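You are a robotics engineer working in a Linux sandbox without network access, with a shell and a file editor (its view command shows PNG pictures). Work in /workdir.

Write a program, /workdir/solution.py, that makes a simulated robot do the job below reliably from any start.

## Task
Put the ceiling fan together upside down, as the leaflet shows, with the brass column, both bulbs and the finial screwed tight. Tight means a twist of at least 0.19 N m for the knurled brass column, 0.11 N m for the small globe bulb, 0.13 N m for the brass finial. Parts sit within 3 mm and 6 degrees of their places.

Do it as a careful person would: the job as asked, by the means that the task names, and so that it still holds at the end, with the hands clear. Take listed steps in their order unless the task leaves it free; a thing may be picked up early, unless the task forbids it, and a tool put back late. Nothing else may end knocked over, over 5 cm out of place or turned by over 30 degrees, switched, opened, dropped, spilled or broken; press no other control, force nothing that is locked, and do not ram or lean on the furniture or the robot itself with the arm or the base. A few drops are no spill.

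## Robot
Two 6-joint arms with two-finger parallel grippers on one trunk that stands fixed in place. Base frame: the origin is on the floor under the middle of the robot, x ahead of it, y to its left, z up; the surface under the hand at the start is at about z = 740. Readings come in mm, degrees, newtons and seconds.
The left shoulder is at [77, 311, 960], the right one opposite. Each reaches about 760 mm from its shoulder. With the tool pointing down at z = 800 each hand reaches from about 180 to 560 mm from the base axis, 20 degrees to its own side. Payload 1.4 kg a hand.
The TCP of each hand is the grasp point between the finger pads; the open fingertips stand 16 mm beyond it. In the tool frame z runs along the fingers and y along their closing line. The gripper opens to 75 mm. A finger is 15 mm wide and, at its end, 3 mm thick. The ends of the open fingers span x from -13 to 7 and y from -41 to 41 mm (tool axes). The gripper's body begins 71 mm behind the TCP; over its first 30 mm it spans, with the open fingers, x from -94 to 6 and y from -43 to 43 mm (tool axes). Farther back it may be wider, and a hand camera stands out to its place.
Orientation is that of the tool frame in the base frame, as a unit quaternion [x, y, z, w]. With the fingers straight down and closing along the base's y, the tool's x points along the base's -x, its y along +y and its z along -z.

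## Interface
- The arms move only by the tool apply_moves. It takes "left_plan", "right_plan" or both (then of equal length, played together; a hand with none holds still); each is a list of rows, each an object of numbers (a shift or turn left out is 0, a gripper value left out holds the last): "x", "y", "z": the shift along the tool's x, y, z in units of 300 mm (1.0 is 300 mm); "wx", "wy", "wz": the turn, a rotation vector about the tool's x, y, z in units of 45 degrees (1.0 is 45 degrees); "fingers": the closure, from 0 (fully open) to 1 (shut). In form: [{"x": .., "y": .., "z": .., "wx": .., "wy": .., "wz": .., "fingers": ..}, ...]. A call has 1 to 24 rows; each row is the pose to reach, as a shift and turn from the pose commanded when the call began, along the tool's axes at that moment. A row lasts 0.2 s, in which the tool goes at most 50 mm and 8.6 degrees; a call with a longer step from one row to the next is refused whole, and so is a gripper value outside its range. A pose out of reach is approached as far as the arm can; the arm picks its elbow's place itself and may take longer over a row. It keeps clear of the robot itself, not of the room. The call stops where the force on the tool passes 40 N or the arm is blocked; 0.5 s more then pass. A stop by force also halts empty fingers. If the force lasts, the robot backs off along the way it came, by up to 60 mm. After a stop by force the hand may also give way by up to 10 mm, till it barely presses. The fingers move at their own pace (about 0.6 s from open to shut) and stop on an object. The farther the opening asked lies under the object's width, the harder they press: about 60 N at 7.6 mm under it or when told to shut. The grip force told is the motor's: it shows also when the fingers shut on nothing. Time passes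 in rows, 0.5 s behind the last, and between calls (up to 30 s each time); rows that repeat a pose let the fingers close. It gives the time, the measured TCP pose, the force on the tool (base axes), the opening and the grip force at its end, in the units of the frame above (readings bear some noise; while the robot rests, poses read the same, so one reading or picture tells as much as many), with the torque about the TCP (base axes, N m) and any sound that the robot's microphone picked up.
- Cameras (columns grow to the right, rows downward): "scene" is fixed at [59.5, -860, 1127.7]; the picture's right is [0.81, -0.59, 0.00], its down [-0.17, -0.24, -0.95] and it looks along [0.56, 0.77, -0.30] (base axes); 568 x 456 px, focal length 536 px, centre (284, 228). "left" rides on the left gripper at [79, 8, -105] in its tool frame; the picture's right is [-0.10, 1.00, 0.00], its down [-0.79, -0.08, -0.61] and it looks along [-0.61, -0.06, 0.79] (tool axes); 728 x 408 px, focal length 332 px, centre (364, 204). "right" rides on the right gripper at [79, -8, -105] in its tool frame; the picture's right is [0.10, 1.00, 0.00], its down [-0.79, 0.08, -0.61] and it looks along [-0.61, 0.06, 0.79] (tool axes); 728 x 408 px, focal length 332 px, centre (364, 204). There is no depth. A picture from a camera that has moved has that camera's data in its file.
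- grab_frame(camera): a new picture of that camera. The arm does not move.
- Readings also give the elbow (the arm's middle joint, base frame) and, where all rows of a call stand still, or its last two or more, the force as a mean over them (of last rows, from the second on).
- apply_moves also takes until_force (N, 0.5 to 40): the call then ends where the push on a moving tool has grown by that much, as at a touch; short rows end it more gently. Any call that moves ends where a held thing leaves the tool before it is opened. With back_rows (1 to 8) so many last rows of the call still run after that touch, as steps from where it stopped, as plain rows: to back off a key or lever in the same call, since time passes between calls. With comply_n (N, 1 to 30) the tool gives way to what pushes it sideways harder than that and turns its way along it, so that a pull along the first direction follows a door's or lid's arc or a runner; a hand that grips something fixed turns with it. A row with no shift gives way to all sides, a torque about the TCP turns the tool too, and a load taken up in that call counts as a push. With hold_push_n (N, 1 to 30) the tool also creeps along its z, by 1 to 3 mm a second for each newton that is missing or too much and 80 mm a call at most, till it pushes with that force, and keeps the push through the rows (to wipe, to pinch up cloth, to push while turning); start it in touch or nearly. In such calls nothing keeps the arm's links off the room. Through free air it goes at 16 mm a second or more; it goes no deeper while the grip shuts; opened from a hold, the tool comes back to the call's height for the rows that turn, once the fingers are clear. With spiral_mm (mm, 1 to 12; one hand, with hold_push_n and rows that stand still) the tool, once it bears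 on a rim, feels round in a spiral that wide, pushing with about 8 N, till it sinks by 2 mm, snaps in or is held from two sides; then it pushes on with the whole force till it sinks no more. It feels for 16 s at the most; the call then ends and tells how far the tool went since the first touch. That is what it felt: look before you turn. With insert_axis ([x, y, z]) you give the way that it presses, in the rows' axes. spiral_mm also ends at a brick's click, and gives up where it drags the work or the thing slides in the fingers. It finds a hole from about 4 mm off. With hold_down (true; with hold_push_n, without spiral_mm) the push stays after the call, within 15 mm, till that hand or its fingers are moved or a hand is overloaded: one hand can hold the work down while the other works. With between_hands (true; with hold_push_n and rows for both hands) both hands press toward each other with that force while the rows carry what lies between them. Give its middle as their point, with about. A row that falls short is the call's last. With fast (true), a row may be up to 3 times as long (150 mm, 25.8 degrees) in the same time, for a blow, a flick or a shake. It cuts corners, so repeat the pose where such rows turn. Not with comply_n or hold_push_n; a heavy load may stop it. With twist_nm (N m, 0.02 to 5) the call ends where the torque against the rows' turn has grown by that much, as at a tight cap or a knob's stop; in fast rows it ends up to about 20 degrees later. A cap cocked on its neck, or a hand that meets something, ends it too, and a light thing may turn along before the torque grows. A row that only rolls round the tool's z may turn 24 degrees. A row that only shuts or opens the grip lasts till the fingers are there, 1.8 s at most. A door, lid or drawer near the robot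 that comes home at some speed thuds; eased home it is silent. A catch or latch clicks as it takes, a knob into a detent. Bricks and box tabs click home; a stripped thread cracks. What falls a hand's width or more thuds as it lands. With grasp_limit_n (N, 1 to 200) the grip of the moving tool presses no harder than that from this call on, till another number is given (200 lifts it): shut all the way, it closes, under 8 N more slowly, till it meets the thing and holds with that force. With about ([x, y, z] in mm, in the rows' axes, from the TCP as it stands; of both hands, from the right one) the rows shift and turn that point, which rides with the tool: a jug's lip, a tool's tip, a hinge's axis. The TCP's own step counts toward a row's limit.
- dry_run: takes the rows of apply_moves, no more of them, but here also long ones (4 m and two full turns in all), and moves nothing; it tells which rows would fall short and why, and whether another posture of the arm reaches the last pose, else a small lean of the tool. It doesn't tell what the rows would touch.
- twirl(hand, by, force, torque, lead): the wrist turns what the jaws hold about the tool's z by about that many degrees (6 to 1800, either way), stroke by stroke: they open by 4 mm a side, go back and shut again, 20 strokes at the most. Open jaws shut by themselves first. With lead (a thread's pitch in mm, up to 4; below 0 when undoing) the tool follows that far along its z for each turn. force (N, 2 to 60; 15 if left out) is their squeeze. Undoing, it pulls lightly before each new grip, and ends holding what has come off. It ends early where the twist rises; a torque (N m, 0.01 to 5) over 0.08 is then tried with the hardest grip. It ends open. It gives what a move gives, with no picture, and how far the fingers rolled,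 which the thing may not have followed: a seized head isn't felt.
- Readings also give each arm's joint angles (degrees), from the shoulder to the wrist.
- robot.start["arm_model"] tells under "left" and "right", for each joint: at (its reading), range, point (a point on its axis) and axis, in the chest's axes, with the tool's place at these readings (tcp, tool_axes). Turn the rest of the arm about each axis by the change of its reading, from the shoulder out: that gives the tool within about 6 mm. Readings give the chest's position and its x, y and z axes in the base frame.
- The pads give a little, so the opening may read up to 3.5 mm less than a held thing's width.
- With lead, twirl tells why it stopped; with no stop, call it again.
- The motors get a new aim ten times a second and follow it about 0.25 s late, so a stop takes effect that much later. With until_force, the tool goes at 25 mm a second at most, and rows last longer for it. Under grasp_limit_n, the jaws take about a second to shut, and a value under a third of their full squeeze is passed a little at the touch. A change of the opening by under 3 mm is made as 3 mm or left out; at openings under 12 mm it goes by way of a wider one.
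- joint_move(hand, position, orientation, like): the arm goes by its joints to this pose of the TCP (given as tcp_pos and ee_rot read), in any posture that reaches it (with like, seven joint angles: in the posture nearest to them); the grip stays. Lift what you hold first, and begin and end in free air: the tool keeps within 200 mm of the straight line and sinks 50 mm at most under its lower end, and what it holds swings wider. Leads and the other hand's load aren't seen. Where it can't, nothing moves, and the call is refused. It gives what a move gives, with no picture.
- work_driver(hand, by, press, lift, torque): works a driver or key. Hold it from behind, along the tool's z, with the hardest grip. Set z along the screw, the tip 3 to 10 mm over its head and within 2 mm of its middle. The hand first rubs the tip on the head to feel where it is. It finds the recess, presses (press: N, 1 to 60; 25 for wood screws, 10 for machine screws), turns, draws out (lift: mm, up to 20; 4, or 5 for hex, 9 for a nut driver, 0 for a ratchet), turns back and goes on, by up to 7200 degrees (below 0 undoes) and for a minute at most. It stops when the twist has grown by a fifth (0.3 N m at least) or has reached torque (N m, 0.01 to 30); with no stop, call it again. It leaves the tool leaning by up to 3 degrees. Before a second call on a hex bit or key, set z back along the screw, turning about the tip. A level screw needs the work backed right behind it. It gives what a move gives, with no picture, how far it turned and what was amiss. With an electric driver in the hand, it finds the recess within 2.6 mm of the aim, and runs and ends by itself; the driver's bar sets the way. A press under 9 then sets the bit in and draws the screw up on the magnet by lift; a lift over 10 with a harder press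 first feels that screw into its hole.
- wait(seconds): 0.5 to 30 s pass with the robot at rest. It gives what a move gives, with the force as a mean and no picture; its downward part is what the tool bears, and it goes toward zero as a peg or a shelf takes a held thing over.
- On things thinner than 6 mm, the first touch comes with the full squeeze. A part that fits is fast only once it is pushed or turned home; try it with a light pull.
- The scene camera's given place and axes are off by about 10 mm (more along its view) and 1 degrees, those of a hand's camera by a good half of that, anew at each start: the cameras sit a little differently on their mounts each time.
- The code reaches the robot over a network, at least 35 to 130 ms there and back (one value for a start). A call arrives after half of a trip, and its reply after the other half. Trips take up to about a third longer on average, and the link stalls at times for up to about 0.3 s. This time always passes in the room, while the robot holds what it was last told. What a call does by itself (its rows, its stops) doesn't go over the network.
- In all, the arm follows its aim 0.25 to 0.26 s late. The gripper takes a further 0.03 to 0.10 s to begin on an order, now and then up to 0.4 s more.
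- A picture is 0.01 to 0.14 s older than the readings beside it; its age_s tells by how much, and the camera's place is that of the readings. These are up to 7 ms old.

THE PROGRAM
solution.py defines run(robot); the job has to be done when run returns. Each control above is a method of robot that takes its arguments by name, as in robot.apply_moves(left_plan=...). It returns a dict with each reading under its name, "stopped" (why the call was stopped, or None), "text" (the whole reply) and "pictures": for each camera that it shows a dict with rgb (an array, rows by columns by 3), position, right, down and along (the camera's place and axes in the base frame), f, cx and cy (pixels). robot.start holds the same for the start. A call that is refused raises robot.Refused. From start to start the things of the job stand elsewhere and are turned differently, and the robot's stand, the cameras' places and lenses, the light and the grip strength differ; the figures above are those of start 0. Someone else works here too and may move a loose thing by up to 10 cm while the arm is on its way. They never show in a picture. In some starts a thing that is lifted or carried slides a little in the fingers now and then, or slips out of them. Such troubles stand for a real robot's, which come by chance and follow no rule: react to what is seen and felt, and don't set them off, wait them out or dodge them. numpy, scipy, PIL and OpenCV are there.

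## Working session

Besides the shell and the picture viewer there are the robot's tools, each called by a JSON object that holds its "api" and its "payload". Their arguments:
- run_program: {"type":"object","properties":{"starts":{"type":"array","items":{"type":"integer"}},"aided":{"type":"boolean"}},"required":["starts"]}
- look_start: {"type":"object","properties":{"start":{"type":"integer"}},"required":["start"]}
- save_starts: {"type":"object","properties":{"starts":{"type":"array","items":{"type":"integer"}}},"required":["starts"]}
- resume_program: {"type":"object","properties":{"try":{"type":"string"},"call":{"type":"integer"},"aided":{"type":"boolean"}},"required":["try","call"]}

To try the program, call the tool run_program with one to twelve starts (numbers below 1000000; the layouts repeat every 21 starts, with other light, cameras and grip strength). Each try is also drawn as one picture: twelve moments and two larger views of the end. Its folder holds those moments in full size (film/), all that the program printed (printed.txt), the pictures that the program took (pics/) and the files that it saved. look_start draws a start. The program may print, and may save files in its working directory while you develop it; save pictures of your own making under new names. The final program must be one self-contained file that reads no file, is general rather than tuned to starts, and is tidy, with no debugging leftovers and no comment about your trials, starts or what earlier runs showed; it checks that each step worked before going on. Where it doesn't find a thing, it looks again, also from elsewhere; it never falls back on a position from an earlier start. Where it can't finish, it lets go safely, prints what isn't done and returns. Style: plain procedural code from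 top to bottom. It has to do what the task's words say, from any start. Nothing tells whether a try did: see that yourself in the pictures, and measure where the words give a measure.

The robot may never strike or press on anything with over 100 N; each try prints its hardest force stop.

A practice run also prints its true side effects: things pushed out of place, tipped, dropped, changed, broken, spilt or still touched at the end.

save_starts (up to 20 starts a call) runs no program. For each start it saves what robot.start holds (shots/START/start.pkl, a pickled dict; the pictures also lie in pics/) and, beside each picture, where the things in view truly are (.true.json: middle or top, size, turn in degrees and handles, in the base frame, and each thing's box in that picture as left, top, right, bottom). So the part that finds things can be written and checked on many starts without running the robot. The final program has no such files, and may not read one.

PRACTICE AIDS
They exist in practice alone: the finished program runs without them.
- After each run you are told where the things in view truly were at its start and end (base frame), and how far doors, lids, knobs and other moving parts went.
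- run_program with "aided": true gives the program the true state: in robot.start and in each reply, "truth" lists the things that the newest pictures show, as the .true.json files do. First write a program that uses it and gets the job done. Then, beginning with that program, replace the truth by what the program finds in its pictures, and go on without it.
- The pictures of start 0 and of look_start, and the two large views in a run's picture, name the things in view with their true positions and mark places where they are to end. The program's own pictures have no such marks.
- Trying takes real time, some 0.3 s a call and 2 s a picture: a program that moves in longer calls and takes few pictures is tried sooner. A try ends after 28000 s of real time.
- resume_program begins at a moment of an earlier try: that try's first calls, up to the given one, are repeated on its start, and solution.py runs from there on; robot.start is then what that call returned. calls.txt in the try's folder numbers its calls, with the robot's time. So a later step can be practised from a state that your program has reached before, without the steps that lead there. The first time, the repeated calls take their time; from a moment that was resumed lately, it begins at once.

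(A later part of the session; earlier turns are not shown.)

```bash
cd /workdir; cat src/j_plan.py src/k_look.py
```

```text
# ---------------------------------------------------------------- choosing grasps and places
# A grasp is a pose of the tool in the part's frame. For each kind: the point gripped, where that lies between the
# pads, the part's width there, the squeeze, the step between like grasps round it, and the hand's pitches, best first.
# A seat is a place in the fan: its height on the part that carries it, how far above that the hole is entered,
# how far above it the way down begins, the point of the part that enters, and how far off that may be.

def grip(point, pad, width, opening, squeeze, step, pitches):
    return SimpleNamespace(point=point, pad=np.array(pad), width=width, opening=opening, squeeze=squeeze,
                           step=step, pitches=pitches)


def seat(carrier, height, entry, above, tip, slack, play):
    return SimpleNamespace(carrier=carrier, height=height, entry=entry, above=above, tip=tip * Z, slack=slack,
                           play=np.repeat(play, [2, 1, 2, 1]))


GRIPS = dict(motor=grip(125 * Z, (-4, 0, 3), 12, 40, 200, 90, (44, 52, 36, 60)),
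             paddle=grip(26 * X + 8 * Z, (-3, 0, 6), 17, 38, 200, 180, (-12, -16, -8, -20, -4, 0, 6)),
             cover=grip(26 * Z, (-3, 0, 6), 54, 72, 60, 15, (48, 54, 42, 36, 60)),
             pan=grip(18.5 * Z, (-3, 0, 5), 32, 48, 60, 90, (48, 52, 44, 56, 38)),
             column=grip(34 * Z, (-3, 0, 8), 24, 46, 60, 15, (48, 54, 42, 60, 66, 72, 78)),
             bulb=grip(38.6 * Z, (-2, 0, 4), 32, 46, 25, 15, (58, 64, 52, 70, 46)),
             shade=grip(99.5 * Z, (-1, 0, 8), 38, 60, 60, 15, (60, 64, 56, 68, 50)),
             washer=grip(8.8 * Z, (0, 0, 11), 34, 52, 30, 15, (46, 50, 42, 38)),
             finial=grip(11 * Z, (-1, 0, 9), 24, 42, 40, 15, (62, 68, 56, 50, 74)))
SEATS = dict(paddle=seat("motor", SOCKET_TOP + 2, 19, 45, -21, 0.7, (3, 3, 2.5, 3)),
             cover=seat("motor", COLLAR_TOP, 71.4, 100, 0, 1.5, (1, 0.4, 0.3, 1)),
             pan=seat("motor", 134.4, 37.6, 65, 0, 0.8, (0.3, 0.4, 0.4, 2)),
             column=seat("motor", 160.3, 11.7, 40, 0, 0.8, (0.4, 1, 0.5, 1)),
             bulb=seat("pan", 13.8, 10.1, 35, 1, 1, (0.6, 1.5, 1, 1)),
             shade=seat("column", -22.8, 36, 140, 88, 0.5, (0.4, 0.7, 1.5, 1)),
             washer=seat("column", 81.3, 19.6, 45, 0, 0.7, (0.8, 0.7, 1, 1)),
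             finial=seat("column", 90.2, 10.7, 35, 0, 0.8, (0.4, 1, 1, 1)))
THREADS = dict(column=(0.19, 9), bulb=(0.11, 7), finial=(0.13, 0))      # tight twist, and how far below the grip to roll
ORDER = ["paddle 1", "paddle 2", "paddle 3", "paddle 4", "cover", "pan", "column", "bulb 1", "bulb 2", "shade",
         "washer", "finial"]
LIFTS = np.array([0, 25, 55])
STROKE = 21.0                           # how far a finger slides along a part that it rolls
SITE = np.array([478, 0, FELT])         # where both arms can work round the fan's axis


def is_round(name):
    return GRIPS[kind_of(name)].step < 90


def level(name):
    """Turns a round part's frame about its axis, so that its x points down or else ahead."""
    parent, pose = job.frames[name]
    if is_round(name):
        job.frames[name] = (parent, pose @ spin(Z, heading((0.1 * X - Z) @ pose_of_frame(name)[:3, :3])))


def fitting_grasps(name):
    """The grasps with which a part can be put into the fan, and the merit of each."""
    own = GRIPS[kind_of(name)]
    yaw, rank = (a.ravel() for a in np.meshgrid(np.arange(0, 360, own.step), range(len(own.pitches))))
    return tool_pose(own.point, yaw, np.array(own.pitches)[rank]) @ shift(-own.pad), 0.88 ** rank


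def moving_grasps(name):
    """The grasps with which a part can be moved to another spot, and the merit of each."""
    own, pose, (grasps, merit) = GRIPS[kind_of(name)], pose_of_frame(name), fitting_grasps(name)
    if not is_round(name):
        return grasps, merit
    hands = [(pitch, 0, own.pad, 1) for pitch in (0, 15, 30, 42, 50)]
    if kind_of(name) == "bulb":
        hands += [(pitch, roll, np.array([3, 0, depth]), 0.8 - depth / 30) for depth in (6, 9, 12)
                  for pitch, roll in ((52, 0), (55, 0), (57, 15), (57, -15), (59, 25), (59, -25))]
    grasps, merits = [grasps], [0.8 * merit]
    for pitch, roll, pad, worth in hands:
        tools = tool_pose(apply(pose, own.point), heading(pose[:3, 1]) + np.arange(0, 360, 10), pitch)
        more = inv(pose) @ tools @ spin(Z, roll) @ shift(-pad)
        askew = np.abs(more[:, 2, 1])
        keep = askew < (0.94 if kind_of(name) == "bulb" else 0.2)
        grasps.append(more[keep])
        merits.append(worth * (1 - askew[keep] ** 2))
    return np.vstack(grasps), np.concatenate(merits)


def retreat(tools):
    """The way along which a tool comes to a grasp and leaves it."""
    return unit(Z - 0.7 * tools[..., :3, 2])


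def grasp_comfort(hand, name, pose, grasps, scene=None):
    """How well the open hand gets to each grasp of a part at this pose; a straight wrist and level jaws are best."""
    tools, scene = pose @ grasps, scene_of([name]) if scene is None else scene
    stages = shift(np.multiply.outer(LIFTS, retreat(tools))) @ tools
    merit = (1 - np.abs(joint_angles(hand, tools)[:, 4:]).sum(1) / 500) * (1 - np.abs(tools[:, 2, 1]))
    return merit * comfort(hand, stages, scene, [body_of(name, pose)], GRIPS[kind_of(name)].opening)


def comfort_at_fan(hand, name, stages):
    fan = ["motor", *job.done]
    return comfort(hand, stages, scene_of([name, *fan]), [body_of(part) for part in fan], GRIPS[kind_of(name)].width + 12)


def seat_poses(name):
    """The poses in which a part may sit in its seat, in the base frame."""
    carrier, pose = job.seats[name]
    return pose_of_frame(carrier) @ pose @ spin(Z, np.arange(0, 360, dict(paddle=360, pan=180).get(kind_of(name), 10)))


def best_seat_pose(hand, name, grasp):
    """The comfort and the pose of the best way to seat a part that is held with this grasp."""
    own, poses = SEATS[kind_of(name)], seat_poses(name)
    heights = [own.entry - 5 if kind_of(name) in THREADS else 0, own.entry, own.above + 10]
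    stages = shift(np.outer(heights, Z))[:, None] @ poses @ grasp
    wrist = np.abs(joint_angles(hand, poses @ grasp)[:, 4:]).sum(1)
    scores = comfort_at_fan(hand, name, stages) * (1 - wrist / 400)
    return scores.max(), poses[scores.argmax()]


def best_fitting_grasp(name):
    """The score, hand and grasp with which a part is best taken from where it is and seated."""
    level(name)
    grasps, merit = fitting_grasps(name)
    best = (0, None, None)
    for hand in HANDS:
        scores = merit * grasp_comfort(hand, name, pose_of_frame(name), grasps)
        for k in np.argsort(-scores)[:12]:
            if scores[k] > best[0]:
                found = (scores[k] * best_seat_pose(hand, name, grasps[k])[0], hand, grasps[k])
                best = max(best, found, key=lambda plan: plan[0])
    return best


def fan_at(pose, paddles=(-150, -60, 30, 120)):
    """The motor with paddles in these sockets, as a scene."""
    sockets = spin(Z, list(paddles)) @ shift(SOCKET_AT, 0, SOCKET_TOP) if len(paddles) else []
    return [(SHAPES["motor"], pose)] + [(SHAPES["paddle"], pose @ socket) for socket in sockets]


def swept_by_fan():
    """What the motor and its paddles will yet pass through, as a scene."""
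    if all(name in job.done for name in ORDER[:4]):
        return []
    way = [body for pose in straight(pose_of_frame("motor"), job.site, 25) for body in fan_at(pose, ())]
    return way + fan_at(job.site, (-150, *range(-90, 121, 15)))


def later_comfort(name, pose):
    """How well a part at this pose can be taken when its turn comes."""
    gone = ["motor", *ORDER[:ORDER.index(name) + 1]]
    scene = scene_of([name]) if kind_of(name) == "paddle" else scene_of(gone) + fan_at(job.site)
    grasps, merit = fitting_grasps(name)
    return max((merit * grasp_comfort(hand, name, pose, grasps, scene)).max() for hand in HANDS)


def gap_of(name, poses, scene, reach):
    return gaps(apply(np.reshape(poses, (-1, 4, 4)), skin_of(SHAPES[kind_of(name)])), scene, reach)


def free_poses(hand, name):
    """Poses in which a part could be laid on the felt near an arm, the roomiest first."""
    board = pose_of_frame("board")
    size = 45 if kind_of(name) == "paddle" else length(skin_of(SHAPES[kind_of(name)])[:, :2]).max()
    spots = apply(board, grid(200 - size, 480 - size, 20))
    out = length((spots - SHOULDERS[hand])[:, :2])
    able = (out > 270) & (out < 480 + 2 * size)
    spots, out = spots[able], out[able]
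    scene = scene_of([name]) + swept_by_fan()
    room = gaps(spots[:, None] + np.outer([8, 22, 50, 85], Z), scene, size + 60) - size
    poses = []
    for _ in range(7 if len(spots) else 0):
        k = np.argmax(room - np.abs(out - 380) / 8)
        if room[k] > 15:
            yaws = heading(spots[k] - SHOULDERS[hand]) + np.array([0, 30, -30, 60, -60, 90, -90, 135, -135, 180])
            poses += [pose for rest, _ in RESTS[kind_of(name)] for pose in shift(spots[k]) @ spin(Z, yaws) @ rest]
        room[length(spots - spots[k]) < 45] = -np.inf
    poses = np.reshape(poses, (-1, 4, 4))
    if not len(poses):
        return poses
    on_board = (np.abs(apply(inv(board) @ poses, skin_of(SHAPES[kind_of(name)]))[..., :2]) < [240, 515]).all((1, 2))
    return poses[on_board & (gap_of(name, poses, scene, 10) >= 10)]


def best_move(name, hands, grasps, merits):
    """The score, hand, grasp and new pose with which a part is best laid down for later.

    The merits tell for each hand how good each grasp is to begin with.
    """
    best = (0, None, None, None)
    for hand, merit in zip(hands, merits):
        good = np.argsort(-merit)[:16]
        for pose in free_poses(hand, name) if merit.max() > best[0] else []:
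            scores = merit[good] * grasp_comfort(hand, name, pose, grasps[good])
            if scores.max() > best[0]:
                found = (scores.max() * (0.02 + later_comfort(name, pose)), hand, grasps[good[scores.argmax()]], pose)
                best = max(best, found, key=lambda plan: plan[0])
            if best[0] > 0.5 * merit.max():
                break
    return best


def choose_site():
    """Where to stand the motor: near the best spot and, if it can be, clear of the other parts."""
    spots = SITE + grid(45, 30, 3)
    costs = length(spots - SITE)
    costs[length(spots - apply(pose_of_frame("board"), DOWEL)) < 88] = np.inf
    for name in NAMES[1:]:
        costs += 12 * (gap_of(name, shift(-spots) @ pose_of_frame(name), fan_at(np.eye(4), ()), 20) < 9)
    job.site = shift(spots[costs.argmin()])


def best_stand(name, nominal):
    """The motor's pose, near the nominal one, in which a paddle is best put into its socket."""
    shifts, turns = grid(36, 36, 12), np.arange(-12, 13, 4)
    poses = (shift(shifts)[:, None] @ nominal @ spin(Z, turns)).reshape(-1, 4, 4)
    scores, (grasps, merit) = np.zeros(len(poses)), fitting_grasps(name)
    stages = shift(np.outer([0, SEATS["paddle"].above + 10], Z))[:, None] @ poses @ job.seats[name][1]
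    for hand in HANDS:
        ease = leeway(angles_for(hand, stages[:, :, None] @ grasps)).min(0).clip(0, 14)
        scores = np.maximum(scores, (ease * merit * grasp_comfort(hand, name, pose_of_frame(name), grasps)).max(1))
    scores = (scores + 0.01) * (1 - length(shifts)[:, None] / 150 - np.abs(turns) / 100).ravel()
    scores[length(poses[:, :3, 3] - apply(pose_of_frame("board"), DOWEL)) < 88] = 0
    others = [part for part in NAMES[1:] if is_loose(part) and part != name]
    sockets = [heading(job.seats[part][1][:3, 3]) for part in job.done]
    for k in np.argsort(-scores)[:40]:
        way = [body for pose in straight(pose_of_frame("motor"), poses[k], 20) for body in fan_at(pose, sockets)]
        way += fan_at(poses[k], [heading(job.seats[name][1][:3, 3])])
        if all(gap_of(part, pose_of_frame(part), way, 10) > 6 for part in others):
            return poses[k]
    return nominal


def best_shove(goal):
    """The hand and the grasp that take the motor farthest toward a pose, and how far along the way that is."""
    now, (grasps, merit) = pose_of_frame("motor"), fitting_grasps("motor")
    way, best = straight(now, goal, 12), (0, None, None, None)
    for hand in HANDS:
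        scores = merit * grasp_comfort(hand, "motor", now, grasps)
        eased = np.minimum.accumulate(leeway(angles_for(hand, way[:, None] @ grasps)), 0) > 6
        gains = eased.mean(0) ** 2 * np.sqrt(scores)
        k = gains.argmax()
        if gains[k] > best[0]:
            best = (gains[k], hand, grasps[k], way[eased[:, k].sum() - 1])
    return best[1:]


def best_turning_grasp(name):
    """The hand and the grasp that have most room to roll a part down its thread, and then to tighten it."""
    grasps, merit = fitting_grasps(name)
    ahead = shift(unit(grasps[:, :3, 2] * [1, 1, 0]) * STROKE)
    lowered = shift(-THREADS[kind_of(name)][1] * Z)
    stages = [pose @ step @ grasps for pose in (pose_of_frame(name), seat_pose(name))
              for step in (np.eye(4), lowered @ ahead, spin(Z, -20))]
    best = (0, None, None)
    for hand in HANDS:
        wrist = np.abs(joint_angles(hand, stages[0])[:, 4:]).sum(1)
        scores = np.sqrt(merit) * comfort_at_fan(hand, name, stages) * (1 - wrist / 250)
        best = max(best, (scores.max(), hand, grasps[scores.argmax()]), key=lambda plan: plan[0])
    if best[1] is None:
        raise Failed("no hand has room to turn the %s" % name)
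    return best[1:]


# ---------------------------------------------------------------- looking

def look(hand, *names):
    """Learns from a new picture where the fan and these parts are. Returns the fit of the last one."""
    picture = picture_from(hand)
    return [sight(picture, hand, name) for name in ["motor", "board", *job.done, *names]][-1]


def is_loose(name):
    return name in job.frames and job.frames[name][0] == "board"


def forget(name):
    job.last_seen[name] = apply(pose_of_frame(name), middle_of(name))
    del job.frames[name]


def scan(hand, sought=None):
    """Looks in a new picture for every part, and anew for those that have left their places and for the sought one."""
    picture = picture_from(hand)
    for name in ["motor", "board", *NAMES[1:]]:
        if name not in job.frames:
            hunt(picture, hand, name)
        elif name == sought and is_loose(name):
            seek(picture, hand, name)
        elif name == "board" or job.frames[name][0] not in HANDS:
            seen = sight(picture, hand, name)
            if is_loose(name) and seen.share < 0.25 and seen.amount > plain_amount(name):
                seek(picture, hand, name)


def seek(picture, camera, name):
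    """Finds a loose part again, whether or not it has been moved. One that is gone is forgotten."""
    pose = job.frames[name][1]
    if name == "motor":
        kept = job.cov.copy()
        loosen(name, [45, 45, 0, 0, 0, 10])
        if sight(picture, camera, name, 0.5).share < 0.5:
            job.cov = kept
        return
    places = [("board", pose, resting_place(name, pose)[2])]
    seen = try_places(picture, camera, name, places)
    if seen.share < 0.65:
        places += [resting_place(name, other) for other in likely_poses(picture, camera, name)
                   if length(apply(other, middle_of(name)) - apply(pose, middle_of(name))) < 140]
        seen = try_places(picture, camera, name, places, favour=0.1)
    if sight(picture, camera, name, 0.35).share < 0.35 and seen.amount > plain_amount(name):
        job.frames[name] = ("board", pose)
        forget(name)


def park(hand):
    """Takes an arm up beside the body, from where its camera overlooks its side of the board."""
    travel(hand, angles_for(hand, tool_pose(np.array([300, 350, 1020]) * mirror(hand), 0, 10)))


def survey():
    """Looks the board over with both hands."""
    for hand in HANDS:
        for point, yaw, pitch in [((340, 130, 1020), -20, 5), ((500, 230, 1020), -10, 25), ((470, 400, 1000), 10, 20)]:
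            travel(hand, angles_for(hand, tool_pose(point * mirror(hand), yaw * mirror(hand)[1], pitch)))
            scan(hand)
        park(hand)
        scan(hand)


def find(name):
    """Looks closely at one patch of the table after another till a part is found."""
    spots = apply(pose_of_frame("board"), grid(190, 540, 95)) + 12 * Z
    while name not in job.frames and len(spots):
        spot = spots[length(spots - job.last_seen.get(name, SITE)).argmin()]
        spots = spots[length(spots - spot) > 100]
        hand = HANDS[int(spot[1] < 0)]
        park(other_hand(hand))
        angles = viewpoint(hand, spot + grid(40, 40, 40), lambda eyes: unit(eyes - spot)[:, 2] - length(eyes - spot) / 500,
                           scene_of(arm=other_hand(hand)), distances=(250, 320, 400), pitches=(0, 15, 35, 50, 65))
        if angles is not None:
            travel(hand, angles)
            scan(hand)
    if name not in job.frames:
        raise Failed("the %s is nowhere to be seen" % name)


def grips(hand, name):
    return -5 < job.reply[hand + "_opening"] - GRIPS[kind_of(name)].width < 3.5


def sight_held(picture, camera, name):
    """Learns how a held part sits in the fingers, where it may have slid."""
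    hand, hold = job.frames[name]
    loosen(name, [0.3, 0.05, 0.3, 0.1, 0.4, 0.1])
    kept, seen = job.cov.copy(), fit(picture, camera, name)
    lower_down = shift(-3 * tool_of(hand)[2, :3] * [1, 0, 1]) @ hold
    slid = try_places(picture, camera, name, [(hand, lower_down, [7, 0.7, 7, 2, 7, 2])])
    if slid.share < max(0.4, seen.share + (0.18 if camera == hand else 0.05)) or slid.amount < 0.7 * seen.amount:
        job.frames[name], job.cov = (hand, hold), kept
    return sight(picture, camera, name)


def check_hold(hand, name, camera=None):
    """Makes sure that the hand still holds the part, and looks at the part and the fan."""
    if not grips(hand, name):
        raise Failed("the %s has left the hand" % name)
    camera = camera or hand
    picture = picture_from(camera)
    for part in ["motor", "board", *job.done]:
        sight(picture, camera, part)
    sight_held(picture, camera, name)


def watch(hand, name, pose):
    """Takes a hand to where its camera sees the other one seat a part at this pose, from the side."""
    holder, own = other_hand(hand), SEATS[kind_of(name)]
    mouth = apply(pose, own.tip) + own.entry * Z
    across = unit(pose_of_frame(holder + " camera")[:3, 3] - mouth)
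    ways = true_links(holder, posture_for(holder, name, shift(np.outer([0, own.entry], Z)) @ pose))
    swept = [(shape, links[link] @ at) for links in ways for shape, link, at in bodies_of(holder)]

    def score(eyes):
        rays = unit(eyes - mouth)
        return -length(eyes - mouth) / 300 - np.abs(rays @ across) - np.abs(rays[:, 2] - 0.25)

    angles = viewpoint(hand, mouth + np.vstack([grid(8, 8, 16), 8 * Z, 16 * Z]), score, scene_of(arm=holder), swept=swept)
    if angles is not None:
        travel(hand, angles)
```

```bash
cd /workdir; cat src/l_hand.py src/m_screw.py src/z_run.py
```

```text
# ---------------------------------------------------------------- taking and laying down

def rise(hand, way, least):
    """Moves the hand along a way, by at least so much and on till it has room."""
    angles = angles_for(hand, shift(np.outer(np.arange(10, 141, 10), way)) @ tool_of(hand))
    room = clearance(hand, angles, scene_of(arm=other_hand(hand)), reach=15)
    blocked = (leeway(angles) < -3) | (room < np.maximum.accumulate(room).clip(0, 8) - 3) & (np.maximum.accumulate(room) > 0)
    scores = np.where(np.maximum.accumulate(blocked), -np.inf, room + np.minimum(np.arange(10, 141, 10), least))
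    follow(hand, angles[:scores.argmax() + 1], 0.35, free=False)


def leave(hand):
    rise(hand, retreat(tool_of(hand)), 50)


def approach(hand, name, grasp):
    """Brings the open fingers round a part, by way of a close look at it."""
    park(other_hand(hand))
    set_fingers(hand, GRIPS[kind_of(name)].opening)
    tool = pose_of_frame(name) @ grasp
    way = retreat(tool)
    travel(hand, angles_for(hand, shift(way * LIFTS[-1]) @ tool))
    scan(hand, name)
    if name not in job.frames:
        raise Failed("the %s is not where it was" % name)
    if is_loose(name):
        level(name)
        change = six_of(inv(tool) @ pose_of_frame(name) @ grasp)
        if length(change[:3]) > 15 or length(change[3:]) > 20 or not grasp_comfort(hand, name, pose_of_frame(name), grasp[None])[0]:
            raise Failed("the %s lies otherwise than it seemed" % name)
    slide(hand, shift(way * 18) @ pose_of_frame(name) @ grasp)
    if look(hand, name).share < 0.25 and is_loose(name):
        raise Failed("the %s is not where it was" % name)
    for _ in range(3):
        slide(hand, pose_of_frame(name) @ grasp, 0.3)
        look(hand, name)
        if length((tool_of(hand) - pose_of_frame(name) @ grasp)[:3, 3]) < 2.2:
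            break


def close_on(hand, name, squeeze=None):
    """Shuts the fingers on a part and returns its pose in the hand."""
    own = GRIPS[kind_of(name)]
    set_fingers(hand, 0, squeeze or own.squeeze)
    if not grips(hand, name):
        raise Failed("the fingers did not get the %s" % name)
    hold = inv(tool_of(hand)) @ pose_of_frame(name)
    return shift(-apply(hold, own.point) * Y) @ hold


def take(hand, name, grasp):
    approach(hand, name, grasp)
    if is_loose(name):
        job.taken_from = pose_of_frame(name)
    attach(name, hand, close_on(hand, name), [1.5, 0.7, 1.5, 2, 3, 2])
    rise(hand, Z, 40)
    check_hold(hand, name)


def posture_for(hand, name, pose):
    """The angles at which the held part has this pose."""
    return angles_for(hand, pose @ inv(job.frames[name][1]))


def carry(hand, name, pose):
    travel(hand, posture_for(hand, name, pose))
    check_hold(hand, name)


def lay_down(hand, name, pose):
    """Lays the held part on the felt. The fingers stay round it till it has come to rest."""
    own = GRIPS[kind_of(name)]
    carry(hand, name, shift(35 * Z) @ pose)
    for height, push in ((6, 0), (-1.5, 1.5)):
        slide(hand, shift(height * Z) @ pose @ inv(job.frames[name][1]), 0.25, push=-push * Z, free=not push)
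    laid = shift(((pose_of_frame(name) - pose)[:3, 3]) * [1, 1, 0]) @ pose
    set_fingers(hand, own.width + 4)
    attach(name, *resting_place(name, inv(pose_of_frame("board")) @ laid))
    pause(1)
    set_fingers(hand, own.opening)
    look(hand, name)
    leave(hand)
    scan(hand, name)


def plan_move(name):
    """The hand, grasp and new pose with which a loose part is best moved."""
    level(name)
    grasps, merit = moving_grasps(name)
    return best_move(name, HANDS, grasps, [merit * grasp_comfort(hand, name, pose_of_frame(name), grasps) for hand in HANDS])[1:]


def move_aside(name):
    hand, grasp, pose = plan_move(name)
    if hand is None:
        raise Failed("the %s is out of reach" % name)
    take(hand, name, grasp)
    lay_down(hand, name, pose)


def miss_of_motor(goal):
    """The shift, and the turn in degrees, that would bring the motor to a pose."""
    now = pose_of_frame("motor")
    return (goal - now)[:2, 3], turn_of(goal @ inv(now))[2]


def shove(goal):
    """Slides and turns the motor to a pose by its spindle, taking some of its weight."""
    for tries in range(4):
        way, angle = miss_of_motor(goal)
        if length(way) < 10 + 4 * tries and abs(angle) < 5 + 1.5 * tries:
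            return
        hand, grasp, pose = best_shove(goal)
        if hand is None:
            break
        approach(hand, "motor", grasp)
        hold = close_on(hand, "motor")
        for effort in (0.9, 1, 1.2, 1.4):
            way, angle = miss_of_motor(pose)
            if length(way) < 8 and abs(angle) < 4:
                break
            push = effort * unit(np.r_[way, 0.8 * angle]) * [7.5, 7.5, 0.28]
            slide(hand, pose @ inv(hold), 0.35, push=np.r_[push[:2], 8], twist=push[2], free=False)
            follow(hand, angles_for(hand, [shift(((pose @ inv(hold) - tool_of(hand))[2, 3]) * Z) @ tool_of(hand)]), free=False)
            now = inv(pose_of_frame("board")) @ tool_of(hand) @ hold
            attach("motor", "board", shift(now[:3, 3] * [1, 1, 0]) @ spin(Z, heading(now[:3, 0])), [5, 5, 0.2, 0.1, 0.1, 4])
            look(hand)
        set_fingers(hand, GRIPS["motor"].opening)
        loosen("motor", [1.5, 1.5, 0, 0, 0, 1.5])
        leave(hand)
        scan(hand)
    else:
        way, angle = miss_of_motor(goal)
        if length(way) < 25 and abs(angle) < 11:
            return
    raise Failed("the motor can't be brought into place")


# ---------------------------------------------------------------- seating a part

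def seat_pose(name):
    """The part's seat, turned as the part now is, as far as it may be."""
    carrier, pose = job.seats[name]
    pose = pose_of_frame(carrier) @ pose
    turned = heading((inv(pose) @ pose_of_frame(name))[:3, 0])
    return pose @ spin(Z, turned if is_round(name) else turned - wrap(turned, 180))


def offset(name):
    """Where a part's tip is from its place in the seat, and how the part is turned from that."""
    pose, now, tip = seat_pose(name), pose_of_frame(name), SEATS[kind_of(name)].tip
    return np.r_[apply(now, tip) - apply(pose, tip), turn_of(now @ inv(pose))]


def tip_rates(hand, name, angles):
    """How the held part's tip moves with each joint, in mm a degree."""
    links = true_links(hand, angles)
    tip = apply(links[6] @ job.frames[name][1], SEATS[kind_of(name)].tip)
    return np.radians(np.cross(joint_axes(links), tip - links[:6, :3, 3])).T


def look_twice(hand, name):
    """Looks at the held part with both cameras."""
    check_hold(hand, name)
    look(other_hand(hand), name)


def hover_posture(hand, name):
    """The posture from which the shoulder alone brings the part down into the mouth of its seat."""
    angles = posture_for(hand, name, shift(SEATS[kind_of(name)].entry * Z) @ seat_pose(name))
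    angles[1] += 7 / tip_rates(hand, name, angles)[2, 1]
    return angles


def line_up(hand, name):
    """Brings the part just over the mouth of its seat: first with all joints, then finely with the wrist."""
    own = SEATS[kind_of(name)]
    slide(hand, true_links(hand, hover_posture(hand, name) - [0.3, 0.6, 0.6, 0.7, 0.6, 0.6])[6], 0.3)
    look_twice(hand, name)
    for _ in range(4):
        goal = hover_posture(hand, name)
        settle(hand, goal)
        errors = job.angles[hand] - goal
        miss = tip_rates(hand, name, goal) @ errors
        if length(miss[:2]) < 2.5 and abs(miss[2]) < 3 and np.abs(errors).max() < 0.7:
            break
    look_twice(hand, name)
    for _ in range(10):
        rates = tip_rates(hand, name, job.angles[hand])
        trim = np.linalg.solve(rates[:, [1, 3, 4]], own.entry * Z - offset(name)[:3])[1:]
        misses = (rates[:2, 3:5] - np.outer(rates[:2, 1], rates[2, 3:5]) / rates[2, 1]) * trim
        if length(misses.sum(1)) < own.slack:
            break
        settle(hand, job.angles[hand] + np.r_[0, 0, 0, trim, 0], 3 + np.flatnonzero(length(misses.T) > 0.45 * own.slack))


def sink(hand, name, depth):
    """Lowers the held part with the shoulder alone."""
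    rows = 3 + int(abs(depth) / 6)
    change = np.eye(6)[1] * -depth / tip_rates(hand, name, job.angles[hand])[2, 1]
    drive(hand, job.angles[hand] + np.outer(np.arange(1, rows + 1) / rows, change), free=False)


def rub(hand, name):
    """Rubs a part that rests on the rim of its seat from side to side, so that it finds its way in."""
    rates = tip_rates(hand, name, job.angles[hand])
    out, sweeps = unit(-rates[:, 3] * [1, 1, 0]), np.arange(1, 19) / 3
    way = np.outer(sweeps / 3, out) + np.outer(1.6 * np.arcsin(np.sin(sweeps * np.pi)), np.cross(Z, out)) - 2.5 * Z
    rows = np.tile(job.angles[hand], (len(way), 1))
    rows[:, [1, 3, 4]] += np.linalg.solve(rates[:, [1, 3, 4]], way.T).T
    drive(hand, rows, push=-Z, free=False)


def enter(hand, name):
    """Gets the held part into the mouth of its seat."""
    own = SEATS[kind_of(name)]
    enough = own.entry - (0.6 if kind_of(name) in THREADS else 3.5)
    for _ in range(6):
        line_up(hand, name)
        for _ in range(2):
            sink(hand, name, offset(name)[2] - own.entry + 7)
            if not own.entry - 5 < offset(name)[2] < own.entry - 2:
                break
        if offset(name)[2] > enough:
            rub(hand, name)
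        look_twice(hand, name)
        if offset(name)[2] < enough and length(offset(name)[:2]) < 2 + 2 * own.slack:
            return
        slide(hand, shift(16 * Z) @ tool_of(hand), 0.3, free=False)
    raise Failed("the %s won't go in" % name)


def lower(hand, name):
    """Lets an entered part down onto its seat, pressing harder where it catches."""
    push = 1
    while push < 9:
        height = offset(name)[2]
        goal = shift(max(height - 20, -2) * Z) @ seat_pose(name)
        slide(hand, goal @ inv(job.frames[name][1]), 0.15, push=-push * Z, free=False)
        if not 1 < offset(name)[2] < height - 3:
            look_twice(hand, name)
            if offset(name)[2] < 1.5:
                return
            push *= 2
    raise Failed("the %s won't go down" % name)


def let_go(hand, name):
    """Opens the fingers from a part that the fan now bears, and takes the hand away."""
    carrier = job.seats[name][0]
    height = max(offset(name)[2], 0) if kind_of(name) in THREADS else 0
    pose = shift(height * Z) @ inv(pose_of_frame(carrier)) @ seat_pose(name)
    set_fingers(hand, GRIPS[kind_of(name)].width + 12)
    attach(name, carrier, pose, SEATS[kind_of(name)].play)
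    look(hand, name)
    leave(hand)
    seen = look(hand, name)
    if seen.share < 0.25 and seen.amount > plain_amount(name):
        forget(name)
        raise Failed("the %s has not stayed in its seat" % name)


# ---------------------------------------------------------------- screwing
# The arms can't stand a hand upright over the fan. So a slanting hand rolls the loose part down its thread
# between the fingers, and then grips it and swings round its axis to tighten it.

def swing(hand, name, angle, **options):
    """Swings the hand round a part's axis."""
    turns = spin(Z, np.linspace(0, angle, int(abs(angle) / 3) + 2)[1:], seat_pose(name)[:3, 3])
    follow(hand, angles_for(hand, turns @ tool_of(hand)), 0.4, free=False, **options)


def start_thread(hand, name):
    """Tries with a light pull whether the thread of an entered part has bitten, and turns it if not."""
    for _ in range(3):
        angles, height = job.angles[hand], offset(name)[2]
        sink(hand, name, -7)
        check_hold(hand, name)
        risen = offset(name)[2] - height
        follow(hand, [angles], 0.3, free=False)
        if risen < 3:
            return
        swing(hand, name, -15, push=-3 * Z)
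    raise Failed("the thread of the %s does not bite" % name)


def roll(hand, name, grasp, force):
    """Strokes a part with the left finger going out and with the right one coming back, which turns it clockwise."""
    tool = shift(-min(THREADS[kind_of(name)][1] + 1, 9) * Z) @ pose_of_frame(name) @ grasp
    out = unit(tool[:3, 2] * [1, 1, 0])
    places = np.r_[0, np.tile([0, 0.25, 0.75, 1, 1, 0.75, 0.25, 0], 5), 0]
    sides = np.r_[0, np.tile(np.repeat([-1, 1], 4), 5), 0]
    drive(hand, angles_for(hand, shift(np.outer(places, out) * STROKE) @ tool),
          push=force * np.outer(sides, np.cross(Z, out)), free=False)


def roll_down(hand, name, grasp):
    """Rolls a part down till it sinks no more."""
    set_fingers(hand, GRIPS[kind_of(name)].width + 4)
    for _ in range(12):
        height = offset(name)[2]
        roll(hand, name, grasp, 3.5)
        carrier, pose = job.frames[name]
        job.frames[name] = (carrier, shift(-np.clip(height, 0, 2) * Z) @ pose)
        loosen(name, [0, 0, 2, 0, 0, 0])
        look(hand, name)
        if offset(name)[2] > height - 0.6:
            return


def twist_of(hand):
    """The twist with which the hand is turning clockwise."""
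    return job.reply[hand + "_torque"][2]


def screw_tight(name):
    """Screws a part down till it bears more than the tight twist."""
    hand, grasp = best_turning_grasp(name)
    approach(hand, name, grasp)
    for _ in range(12):
        roll_down(hand, name, grasp)
        slide(hand, pose_of_frame(name) @ grasp, 0.3)
        done = tighten(hand, name)
        set_fingers(hand, GRIPS[kind_of(name)].width + 12)
        slide(hand, pose_of_frame(name) @ grasp, 0.3)
        look(hand, name)
        if done:
            return leave(hand)
    raise Failed("the %s does not get tight" % name)


# ---------------------------------------------------------------- the job
# Far sockets are out of reach, so the motor is turned between the paddles. For each paddle in turn:
# how far the motor has been turned by then, and the bearing of its socket.

PADDLE_TURNS = {"paddle 2": (0, -84), "paddle 1": (90, -84), "paddle 3": (78, 84), "paddle 4": (114, -150)}


def clear_hands():
    """Lays down what the hands hold, and takes them out of the way."""
    for hand in HANDS:
        for name in riders(hand):
            if not grips(hand, name):
                forget(name)
                continue
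            rise(hand, Z, 20)
            pose = best_move(name, [hand], inv(job.frames[name][1])[None], [np.ones(1)])[3]
            lay_down(hand, name, job.taken_from if pose is None else pose)
        if job.reply[hand + "_grasp_force"] > 2:
            set_fingers(hand, min(opening_of(hand) + 12, 75))
        if clearance(hand, job.angles[hand], scene_of()) < 12:
            leave(hand)
    for hand in HANDS:
        park(hand)
        scan(hand)


def persist(step, *arguments):
    """Tries a step again and again, clearing the hands in between."""
    for tries_left in range(8, -1, -1):
        try:
            if tries_left < 8:
                clear_hands()
            return step(*arguments)
        except Failed:
            if not tries_left:
                raise


def make_ready(name):
    """Moves a part that is in the fan's way, or that could not be taken once the paddles are on."""
    for _ in range(3):
        find(name)
        level(name)
        in_way = gap_of(name, pose_of_frame(name), swept_by_fan(), 10) < 6
        if not in_way and later_comfort(name, pose_of_frame(name)) >= 0.12:
            return
        hand, grasp, pose = plan_move(name)
        if hand is None or not in_way and later_comfort(name, pose) < 0.12:
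            return
        take(hand, name, grasp)
        lay_down(hand, name, pose)


def tidy():
    for name in ORDER[4:]:
        persist(make_ready, name)


def choose_seat(name):
    own, bearing = SEATS[kind_of(name)], heading(pose_of_frame("motor")[:3, 0])
    pose = shift(own.height * Z)
    if name == "pan":
        pose = pose @ spin(Z, -90 * round(bearing / 90))
    if kind_of(name) == "bulb":
        side = np.sign(pose_of_frame("pan")[1, 1]) * (1 if name == "bulb 1" else -1)
        pose = pose @ shift(side * LAMP_AT * Y)
    job.seats[name] = (own.carrier, pose)


def put_in(name):
    """Takes a part, if need be by way of a handier spot, and seats it in the fan."""
    find(name)
    score, hand, grasp = best_fitting_grasp(name)
    if score < 0.02:
        move_aside(name)
        score, hand, grasp = best_fitting_grasp(name)
    if hand is None:
        raise Failed("no hand can bring the %s to its seat" % name)
    take(hand, name, grasp)
    score, pose = best_seat_pose(hand, name, inv(job.frames[name][1]))
    if not score:
        raise Failed("the %s sits badly in the hand" % name)
    carry(hand, name, shift(SEATS[kind_of(name)].above * Z) @ pose)
    watch(other_hand(hand), name, pose)
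    look(other_hand(hand), name)
    enter(hand, name)
    if kind_of(name) in THREADS:
        start_thread(hand, name)
    else:
        lower(hand, name)
    let_go(hand, name)


def fit_paddle(name, nominal):
    find(name)
    shove(best_stand(name, nominal))
    put_in(name)


def fit_paddles():
    choose_site()
    bearing = heading(pose_of_frame("motor")[:3, 0])
    first = bearing + wrap(PADDLE_TURNS["paddle 2"][1] - 45 - bearing, 90)
    for name, (turned, bearing) in PADDLE_TURNS.items():
        socket = 45 + 90 * round((bearing - first - turned - 45) / 90)
        job.seats[name] = ("motor", spin(Z, socket) @ shift(SOCKET_AT, 0, SEATS["paddle"].height))
        tidy()
        persist(fit_paddle, name, job.site @ spin(Z, first + turned))
        job.done.append(name)
    tidy()
    persist(shove, job.site @ spin(Z, first + turned))


def fit_part(name):
    choose_seat(name)
    persist(put_in, name)
    if kind_of(name) in THREADS:
        persist(screw_tight, name)
    job.done.append(name)


def sort_bulbs():
    """Makes the bulb that lies farther to the left the first, which goes into the left lamp."""
    if pose_of_frame("bulb 1")[1, 3] < pose_of_frame("bulb 2")[1, 3]:
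        for table in (job.frames, job.slots):
            table["bulb 1"], table["bulb 2"] = table["bulb 2"], table["bulb 1"]


def begin(robot):
    job.robot, job.done, job.seats, job.last_seen, job.aims = robot, [], {}, {}, {}
    job.more_lead = {hand: np.zeros((2, 6)) for hand in HANDS}
    begin_tracking(robot.start)
    for hand in HANDS:
        aim_at_rest(hand)


def run(robot):
    begin(robot)
    try:
        persist(survey)
        for name in NAMES:
            persist(find, name)
        sort_bulbs()
        fit_paddles()
        for name in ORDER[4:]:
            fit_part(name)
    except Failed as trouble:
        print("Stopped, as %s. Not done: %s." % (trouble, ", ".join(name for name in ORDER if name not in job.done)))
    try:
        persist(clear_hands)
    except Failed as trouble:
        print("The hands are not clear, as %s." % trouble)
```

```bash
cd /workdir; cat solution.py; echo -------; cat dev/head.py dev/hooks.py dev/variants.py dev/fake.py dev/both.sh dev/sub.py dev/tr.sh dev/rp.py
```

```text
exec(open('/workdir/dev/head.py').read())
START=int(os.getcwd().split('start')[-1])
PLAN={43:('S',3.5,0),47:('S',4.5,0),51:('F',2.5,1),55:('F',3.5,1),49:('F',4.5,1),50:('B',3.5,1),54:('B',2.5,1),59:('B',4.5,1)}
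VAR,FORCE,ALL=PLAN.get(START,('P',3.5,0))
_roll=roll
def roll(hand,name,grasp,force): _roll(hand,name,grasp,FORCE)
def tighten(hand,name):
    yaw=lambda:heading(tool_of(hand)[:3,1]);y0=yaw()
    for squeeze,twists in ((20,(0.06,0.12,0.18,0.24,0.3)),(200,(0.24,0.32,0.4,0.5,0.6)))[:1+(ALL or name=='finial')]:
        close_on(hand,name,squeeze)
        for tw in twists:
            for k in range(8):
                y=yaw();swing(hand,name,-1,twist=-tw);look(hand,name);say('  twist',tw,'went %.1f'%(yaw()-y),true_of('motor',kind_of(name)))
                if abs(wrap(yaw()-y0))>35: return twist_of(hand)>0.25
                if abs(yaw()-y)<1.2 or twist_of(hand)>0.33: break
        follow(hand,[job.angles[hand]],free=False)
    return True
exec(compile(open('/workdir/dev/hooks.py').read(),'hooks','exec'))
exec(open('/workdir/dev/variants.py').read())
DEV.budget=55*60
_go=run
def run(robot): _go(robot,BODIES.get(VAR))
-------
import os,sys,shutil
os.environ['OMP_NUM_THREADS']=os.environ['OPENBLAS_NUM_THREADS']='1'
sys.path.insert(0,'/workdir/dev')
exec(open('/workdir/dev/lib.py').read())
cv2.setNumThreads(1)
"""Development hooks: logging of looks and moves. exec'd into the program's globals."""
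import copy,traceback
DEV=SimpleNamespace(f=None,n=0,open=None,seen=[],depth=0,truth=[],t0=time.time())
def flush_look():
    if DEV.open:
        cam,before,meta=DEV.open;DEV.open=None
        say('#%d'%DEV.n,cam[0].upper(),'; '.join(s for _,s in DEV.seen))
        after=dict(frames=dict(job.frames),errors=dict(job.errors))
        with open('looks.pkl','ab') as f: pickle.dump((DEV.n,cam,[n for n,_ in DEV.seen],before,after,meta,DEV.truth),f)
def say(*a):
    flush_look()
    if DEV.f is None: DEV.f=open('trace.txt','w')
    print('%6.1f'%job.reply['t']+' '*DEV.depth,*a,file=DEV.f,flush=True)
def state(h):
    r=job.reply;return 'F%s M%s o%.1f g%.0f'%(fmt(r.get(h+'_mean force',r[h+'_contact_force'])),fmt(r[h+'_torque'],2),r[h+'_opening'],r[h+'_grasp_force'])
def fmt(v,d=1): return '['+' '.join('%g'%(round(float(x),d)+0.0) for x in np.ravel(v))+']'
def snapshot(): return {k:copy.deepcopy(v) for k,v in vars(job).items() if k not in('robot','reply')}|{'reply':{k:v for k,v in job.reply.items() if k not in('pictures','truth')}}
_sight=sight
def sight(picture,camera,name,*a,**k):
    before=pose_of_frame(name);eye=pose_of_frame(camera+' camera');out=_sight(picture,camera,name,*a,**k)
    m=middle_of(name);d=apply(inv(pose_of_frame(camera+' camera'))@pose_of_frame(name),m)-apply(inv(eye)@before,m)
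    if out.amount>8: DEV.seen.append((name,'%s %d/%.2f%s'%(name.replace('paddle ','P').replace('bulb ','B'),out.amount,out.share,fmt(d) if length(d)>.75 else '')))
    return out
def picture_from(hand):
    flush_look();r=job.robot.grab_frame(camera=hand);p=r['pictures'][hand];DEV.n+=1;DEV.seen=[];DEV.truth=r.get('truth',[])
    os.makedirs('j',exist_ok=True);cv2.imwrite('j/%d.jpg'%DEV.n,p['rgb'][...,::-1],[cv2.IMWRITE_JPEG_QUALITY,96,cv2.IMWRITE_JPEG_SAMPLING_FACTOR,cv2.IMWRITE_JPEG_SAMPLING_FACTOR_444])
    before=snapshot();before['cov']=before['cov'].astype(np.float32);DEV.open=(hand,before,{k:p[k] for k in('f','cx','cy')})
    return prepare(p)
def true_of(*kinds): return ' '.join('%s%s y%g t%g'%(KIND[t['name']],fmt(t['centre']),t['yaw'],t['tilt']) for t in DEV.truth if KIND.get(t['name']) in kinds)
_take_readings=take_readings
class TimeUp(Exception): pass
DEV.budget=1e9
def take_readings(reply):
    if time.time()-DEV.t0>DEV.budget: raise TimeUp()
    flush_look();_take_readings(reply)
    for line in reply['text'].split('\n'):
        if re.search('sound|heard|microphone|click|crack|thud',line): say('SOUND',line)
    if reply.get('stopped'): say('STOPPED',reply['stopped'])
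import re
def brief(a):
    if isinstance(a,np.ndarray): return fmt(six_of(a),0) if a.shape==(4,4) else fmt(a,1) if a.size<7 else '..'
    return '%.3g'%a if isinstance(a,float) else getattr(a,'__name__',str(a))
def traced(fname,enter=True,after=None):
    f=globals()[fname]
    def g(*a,**k):
        label=fname+' '+' '.join(brief(x) for x in a)
        if enter: say('>',label)
        DEV.depth+=enter
        try: r=f(*a,**k)
        except Failed as e:
            if not hasattr(e,'said'): say('FAILED in',fname,':',e);e.said=True
            raise
        finally: DEV.depth-=enter
        if after: say('=',fname,after(r,*a))
        return r
    g.__name__=fname;globals()[fname]=g
def at_seat(r,h,n,*a): return fmt(offset(n))+' '+state(h) if n in job.frames else ''
def held(h): return riders(h)[0] if riders(h) else None
for _n in ('put_in','screw_tight','clear_hands','shove','take','lay_down','enter','survey'): traced(_n)
for _n in ('line_up','sink','rub','lower','start_thread'): traced(_n,False,at_seat)
traced('swing',False,lambda r,h,n,ang,*a:'%g yaw %.1f '%(ang,heading(tool_of(h)[:3,1])-90)+at_seat(r,h,n))
traced('let_go',False,lambda r,h,n,*a:at_seat(r,h,n)+' '+true_of('motor',kind_of(n)))
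traced('look_twice',False,at_seat)
traced('settle',False,lambda r,h,g,*a:fmt(job.angles[h]-g,2)+(fmt(offset(held(h))) if held(h) in job.seats else ''))
traced('close_on',False,lambda r,h,n,*a:state(h)+' '+fmt(six_of(r))+' '+true_of(kind_of(n),'motor'))
traced('forget',False,lambda r,n:n)
traced('best_fitting_grasp',False,lambda r,n:'%.2f %s %s'%(r[0],r[1],brief(pose_of_frame(n)@r[2]) if r[1] else ''))
traced('plan_move',False,lambda r,n:'%s %s -> %s'%(n,r[0],brief(r[2]) if r[0] else ''))
traced('best_seat_pose',False,None)
traced('best_turning_grasp',False,lambda r,n:'%s pitch %.0f %s'%(r[0],angle_between(r[1][:3,2],-Z),fmt(joint_angles(r[0],pose_of_frame(n)@r[1]),0)))
traced('roll',False,lambda r,h,n,*a:at_seat(r,h,n))
traced('miss_of_motor',False,lambda r,g:fmt(r[0])+' %.1f '%r[1]+true_of('motor'))
def checkpoint(label):
    with open('state_%s.pkl'%label.replace(' ',''),'wb') as f: pickle.dump((job.robot.n,snapshot()),f)
    say('CHECKPOINT',label,'call',job.robot.n,'cpu %.0f real %.0f'%(time.process_time(),time.time()-DEV.t0))
def resume(robot,run,label):
    n,s=pickle.load(open('/workdir/runs/%s/state_%s.pkl'%(run,label),'rb'))
    for k,v in s.items(): setattr(job,k,v)
    job.robot=Log(robot);job.robot.n=n
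_persist=persist
def persist(step,*a):
    if step.__name__ in('put_in','screw_tight','shove','fit_paddle'): checkpoint(step.__name__[:3]+'_'+(a[0] if isinstance(a[0],str) else str(len(job.done))))
    return _persist(step,*a)
_run=run
def run(robot,body=None):
    try: (body or _run)(Log(robot))
    except TimeUp: say('TIME UP')
    except Exception as e: say('CRASH',traceback.format_exc());print('CRASH',repr(e))
    say('END',job.done,'cpu %.0f real %.0f'%(time.process_time(),time.time()-DEV.t0))
def body_short(names):
    def body(robot):
        begin(robot);survey()
        for name in ['motor',*names]: persist(find,name)
        if 'bulb 1' in job.frames and 'bulb 2' in job.frames: sort_bulbs()
        job.site=shift(pose_of_frame('motor')[:3,3])
        for name in names: fit_part(name)
        persist(clear_hands)
    return body
BODIES=dict(S=body_short(['column','shade','washer','finial']),F=body_short(['column','finial']),B=body_short(['cover','pan','bulb 1','bulb 2']))
"""kinematic run of the whole program with perfect perception: python fake.py "[0,1]" seed [v]"""
import os;os.environ['OMP_NUM_THREADS']=os.environ['OPENBLAS_NUM_THREADS']='1'
exec(open('/workdir/dev/y1.py').read().split("if __name__")[0].replace('from lib import *',"exec(open('/workdir/dev/lib.py').read())"))
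V=len(sys.argv)>3;OUT=[];CLOCK=[0]
def note(*a):
    OUT.append(' '.join(map(str,a)))
    if V: print('%5.0f'%CLOCK[0],*a,flush=True)
good=SimpleNamespace(share=.7,amount=100,evidence=10)
def drive(hand,angles,push=0*Z,twist=0.,free=True):
    angles=np.asarray(angles);CLOCK[0]+=.2*(len(angles)+3)+.6
    if leeway(angles).min()<-4: note('LIMIT',hand,leeway(angles).min().round(1),sys._getframe(2).f_code.co_name,sys._getframe(3).f_code.co_name)
    job.angles[hand]=angles[-1].clip(LOWEST,HIGHEST)
    pts=points_of(bodies_of(hand)[1:5],true_links(hand,angles.clip(LOWEST,HIGHEST))).astype(np.float32)
    for n,sc in [(n,[body_of(n)]) for n in parts() if n not in(CUR[0],*riders(hand))]+[('arm',arm_shapes(other_hand(hand)))]:
        g=gaps(pts,sc,5).min()
        if g<(0.5 if CUR[0]!='washer' else -1.5): note('NEAR',hand,n,g.round(1),sys._getframe(2).f_code.co_name,sys._getframe(3).f_code.co_name,CUR[0])
CUR=[None]
def set_fingers(hand,opening,squeeze=200): job.reply[hand+'_opening']=opening or GRIPS[kind_of(CUR[0])].width-1;job.reply[hand+'_grasp_force']=0 if opening else 20;CLOCK[0]+=1.4
def pause(s=.5): pass
def picture_from(h): return None
def sight(*a,**k): return good
def seek(*a): pass
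def check_hold(h,n): pass
def tighten(*a): return True
def twist_of(h): return 1
_approach=approach
def approach(h,n,g): CUR[0]=n;_approach(h,n,g)
_sink=sink
def sink(h,n,d):
    if d>0: _sink(h,n,min(d,offset(n)[2]-SEATS[kind_of(n)].entry+(1.5 if kind_of(n) in THREADS else 9)))
def wrapf(name,post=None):
    f=globals()[name]
    def g(*a,**k):
        try: r=f(*a,**k)
        except Failed as e:
            if not hasattr(e,'s'): e.s=1;note('FAILED',name,e)
            raise
        if post: post(r,*a)
        return r
    globals()[name]=g
for n in 'route approach put_in shove enter screw_tight move_aside'.split(): wrapf(n)
wrapf('lay_down',lambda r,h,n,p:note('%s->%s%s'%(n,p[:2,3].round().astype(int),'^' if p[2,2]>.99 else '')))
wrapf('best_stand',lambda r,n,p:(V or np.abs(r-p).max()>.01) and note(n,'stand',six_of(shift(-p[:3,3])@r@inv(p)@shift(p[:3,3]))[[0,1,5]].round().astype(int)))
wrapf('best_fitting_grasp',lambda r,n:(V or r[0]<.2) and note('%s %s%.2f'%(n,(r[1] or '-')[0],r[0])))
wrapf('best_turning_grasp',lambda r,n:V and note('turn %s %s'%(n,r[0][0]),joint_angles(r[0],pose_of_frame(n)@r[1]).round()))
wrapf('viewpoint',lambda r,*a:r is None and note('no view',CUR[0]))
exec(open('/workdir/dev/variants.py').read())
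if os.environ.get('VAR'):
    def run(r):
        try: BODIES[os.environ['VAR']](r)
        except Failed as e: print('Stopped',e)
for k in eval(sys.argv[1]):
    _s=sight;t0=time.time();OUT.clear();CLOCK[0]=0;setup(k,k+int(sys.argv[2]));job.last_seen={}
    def begin(robot): pass
    run(None);print(k,'robot %.0f s, cpu %.0f s:'%(CLOCK[0],time.time()-t0),'' if V else ' | '.join(dict.fromkeys(OUT)).replace('paddle ','P').replace('bulb ','B'),flush=True)
cd /workdir/dev
(timeout 570 python fake.py "list($1)[::2]" $2 > /tmp/f0.txt 2>&1) & timeout 570 python fake.py "list($1)[1::2]" $2 > /tmp/f1.txt 2>&1; wait; cat /tmp/f0.txt /tmp/f1.txt | sed 's/Not done.*//' | cut -c1-${3:-420}
def sub(f,a,b,n=1):
    f='/workdir/src/'+f if '/' not in f else f
    s=open(f).read(); assert a in s,(f,a); open(f,'w').write(s.replace(a,b,n))
def cut(f,start,end,new):
    """replace from start up to (not including) end; end None = file end"""
    f='/workdir/src/'+f if '/' not in f else f
    s=open(f).read(); a=s.index(start); b=len(s) if end is None else s.index(end,a+1); open(f,'w').write(s[:a]+new+s[b:])
def func(f,name,new):
    """replace a top-level function"""
    import re
    f='/workdir/src/'+f if '/' not in f else f
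    s=open(f).read(); a=s.index('\ndef '+name+'(')+1; m=re.compile(r'\n\n\n(?=\S)').search(s,a); b=m.start()+1 if m else len(s)
    new=new.strip('\n')
    open(f,'w').write(s[:a]+new+'\n'+s[b:] if new else (s[:a]+s[b+2:] if m else s[:a].rstrip('\n')+'\n'))
# tr.sh run [from to] : trace without looks
awk -v a=${2:-0} -v b=${3:-99999} '$1+0>=a && $1+0<=b' /workdir/runs/$1/trace.txt | grep -v -E '^ *[0-9.]+ +#' | cut -c1-${4:-170}
"""rp.py run name n0 n1 [draw looks]: replays looks with the present code"""
from show import *
L=looks(sys.argv[1]);name=sys.argv[2];n0,n1=int(sys.argv[3]),int(sys.argv[4]);D=eval('['+sys.argv[5]+']') if len(sys.argv)>5 else [];ims=[]
restore(L[n0]);g=GRIPS[kind_of(name)]
def pic(e):
    rgb=cv2.imread('/workdir/runs/%s/j/%d.jpg'%(e.run,e.n))[...,::-1];p=prepare(dict(e.meta,rgb=rgb));p['raw']=rgb;return p
for n in range(n0,n1+1):
    e=L[n];par=e.before['frames'][name][0];job.seats=e.before['seats']
    if par in HANDS and job.frames[name][0]!=par:
        hold=inv(tool_of(par))@pose_of_frame(name);attach(name,par,shift(-apply(hold,g.point)*Y)@hold,[1.5,.7,1.5,2,3,2]);print('  hold',apply(job.frames[name][1],g.point).round(1))
    take_readings(e.before['reply']);p=pic(e)
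    if par in HANDS:
        for part in ['motor','board',*job.done]: sight(p,e.cam,part)
        s=sight_held(p,e.cam,name);h=job.frames[name][1];o=e.after['frames'][name][1]
        print(n,e.cam[0],'%d/%.2f'%(s.amount,s.share),apply(h,g.point).round(1),'tilt %.1f'%heading(rotate(h,Z)[[2,0]]),'sd',np.sqrt(np.diag(job.cov)[job.slots[name]]).round(1),'old',apply(o,g.point).round(1),'%.1f'%heading(rotate(o,Z)[[2,0]]),offset(name)[:3].round(1) if name in job.seats else '')
    else:
        for part in ['motor','board',*job.done]: sight(p,e.cam,part)
        if n==n0: seek(p,e.cam,name)
        s=sight(p,e.cam,name);print(n,e.cam[0],'%d/%.2f'%(s.amount,s.share),six_of(job.frames[name][1]).round(1),'old',six_of(e.after['frames'][name][1]).round(1))
    if n in D:
        c=apply(inv(pose_of_frame(e.cam+' camera'))@pose_of_frame(name),SEATS[kind_of(name)].tip+10*Z)
        h=max(20,int(35*p['f']/c[2]));u,v=np.array([727,407])-project(p,c);W=300;s=W/2/h
        for names in ([],[name,'motor',*job.done]):
            im=cv2.getRectSubPix(draw(p,e.cam,names,s=s),(W,W),(float(u*s),float(v*s)));cv2.putText(im,'%d %s'%(n,e.cam),(3,14),0,.5,(0,255,255),1);ims.append(im)
if ims: mont(ims,4,1,rot=False)
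```

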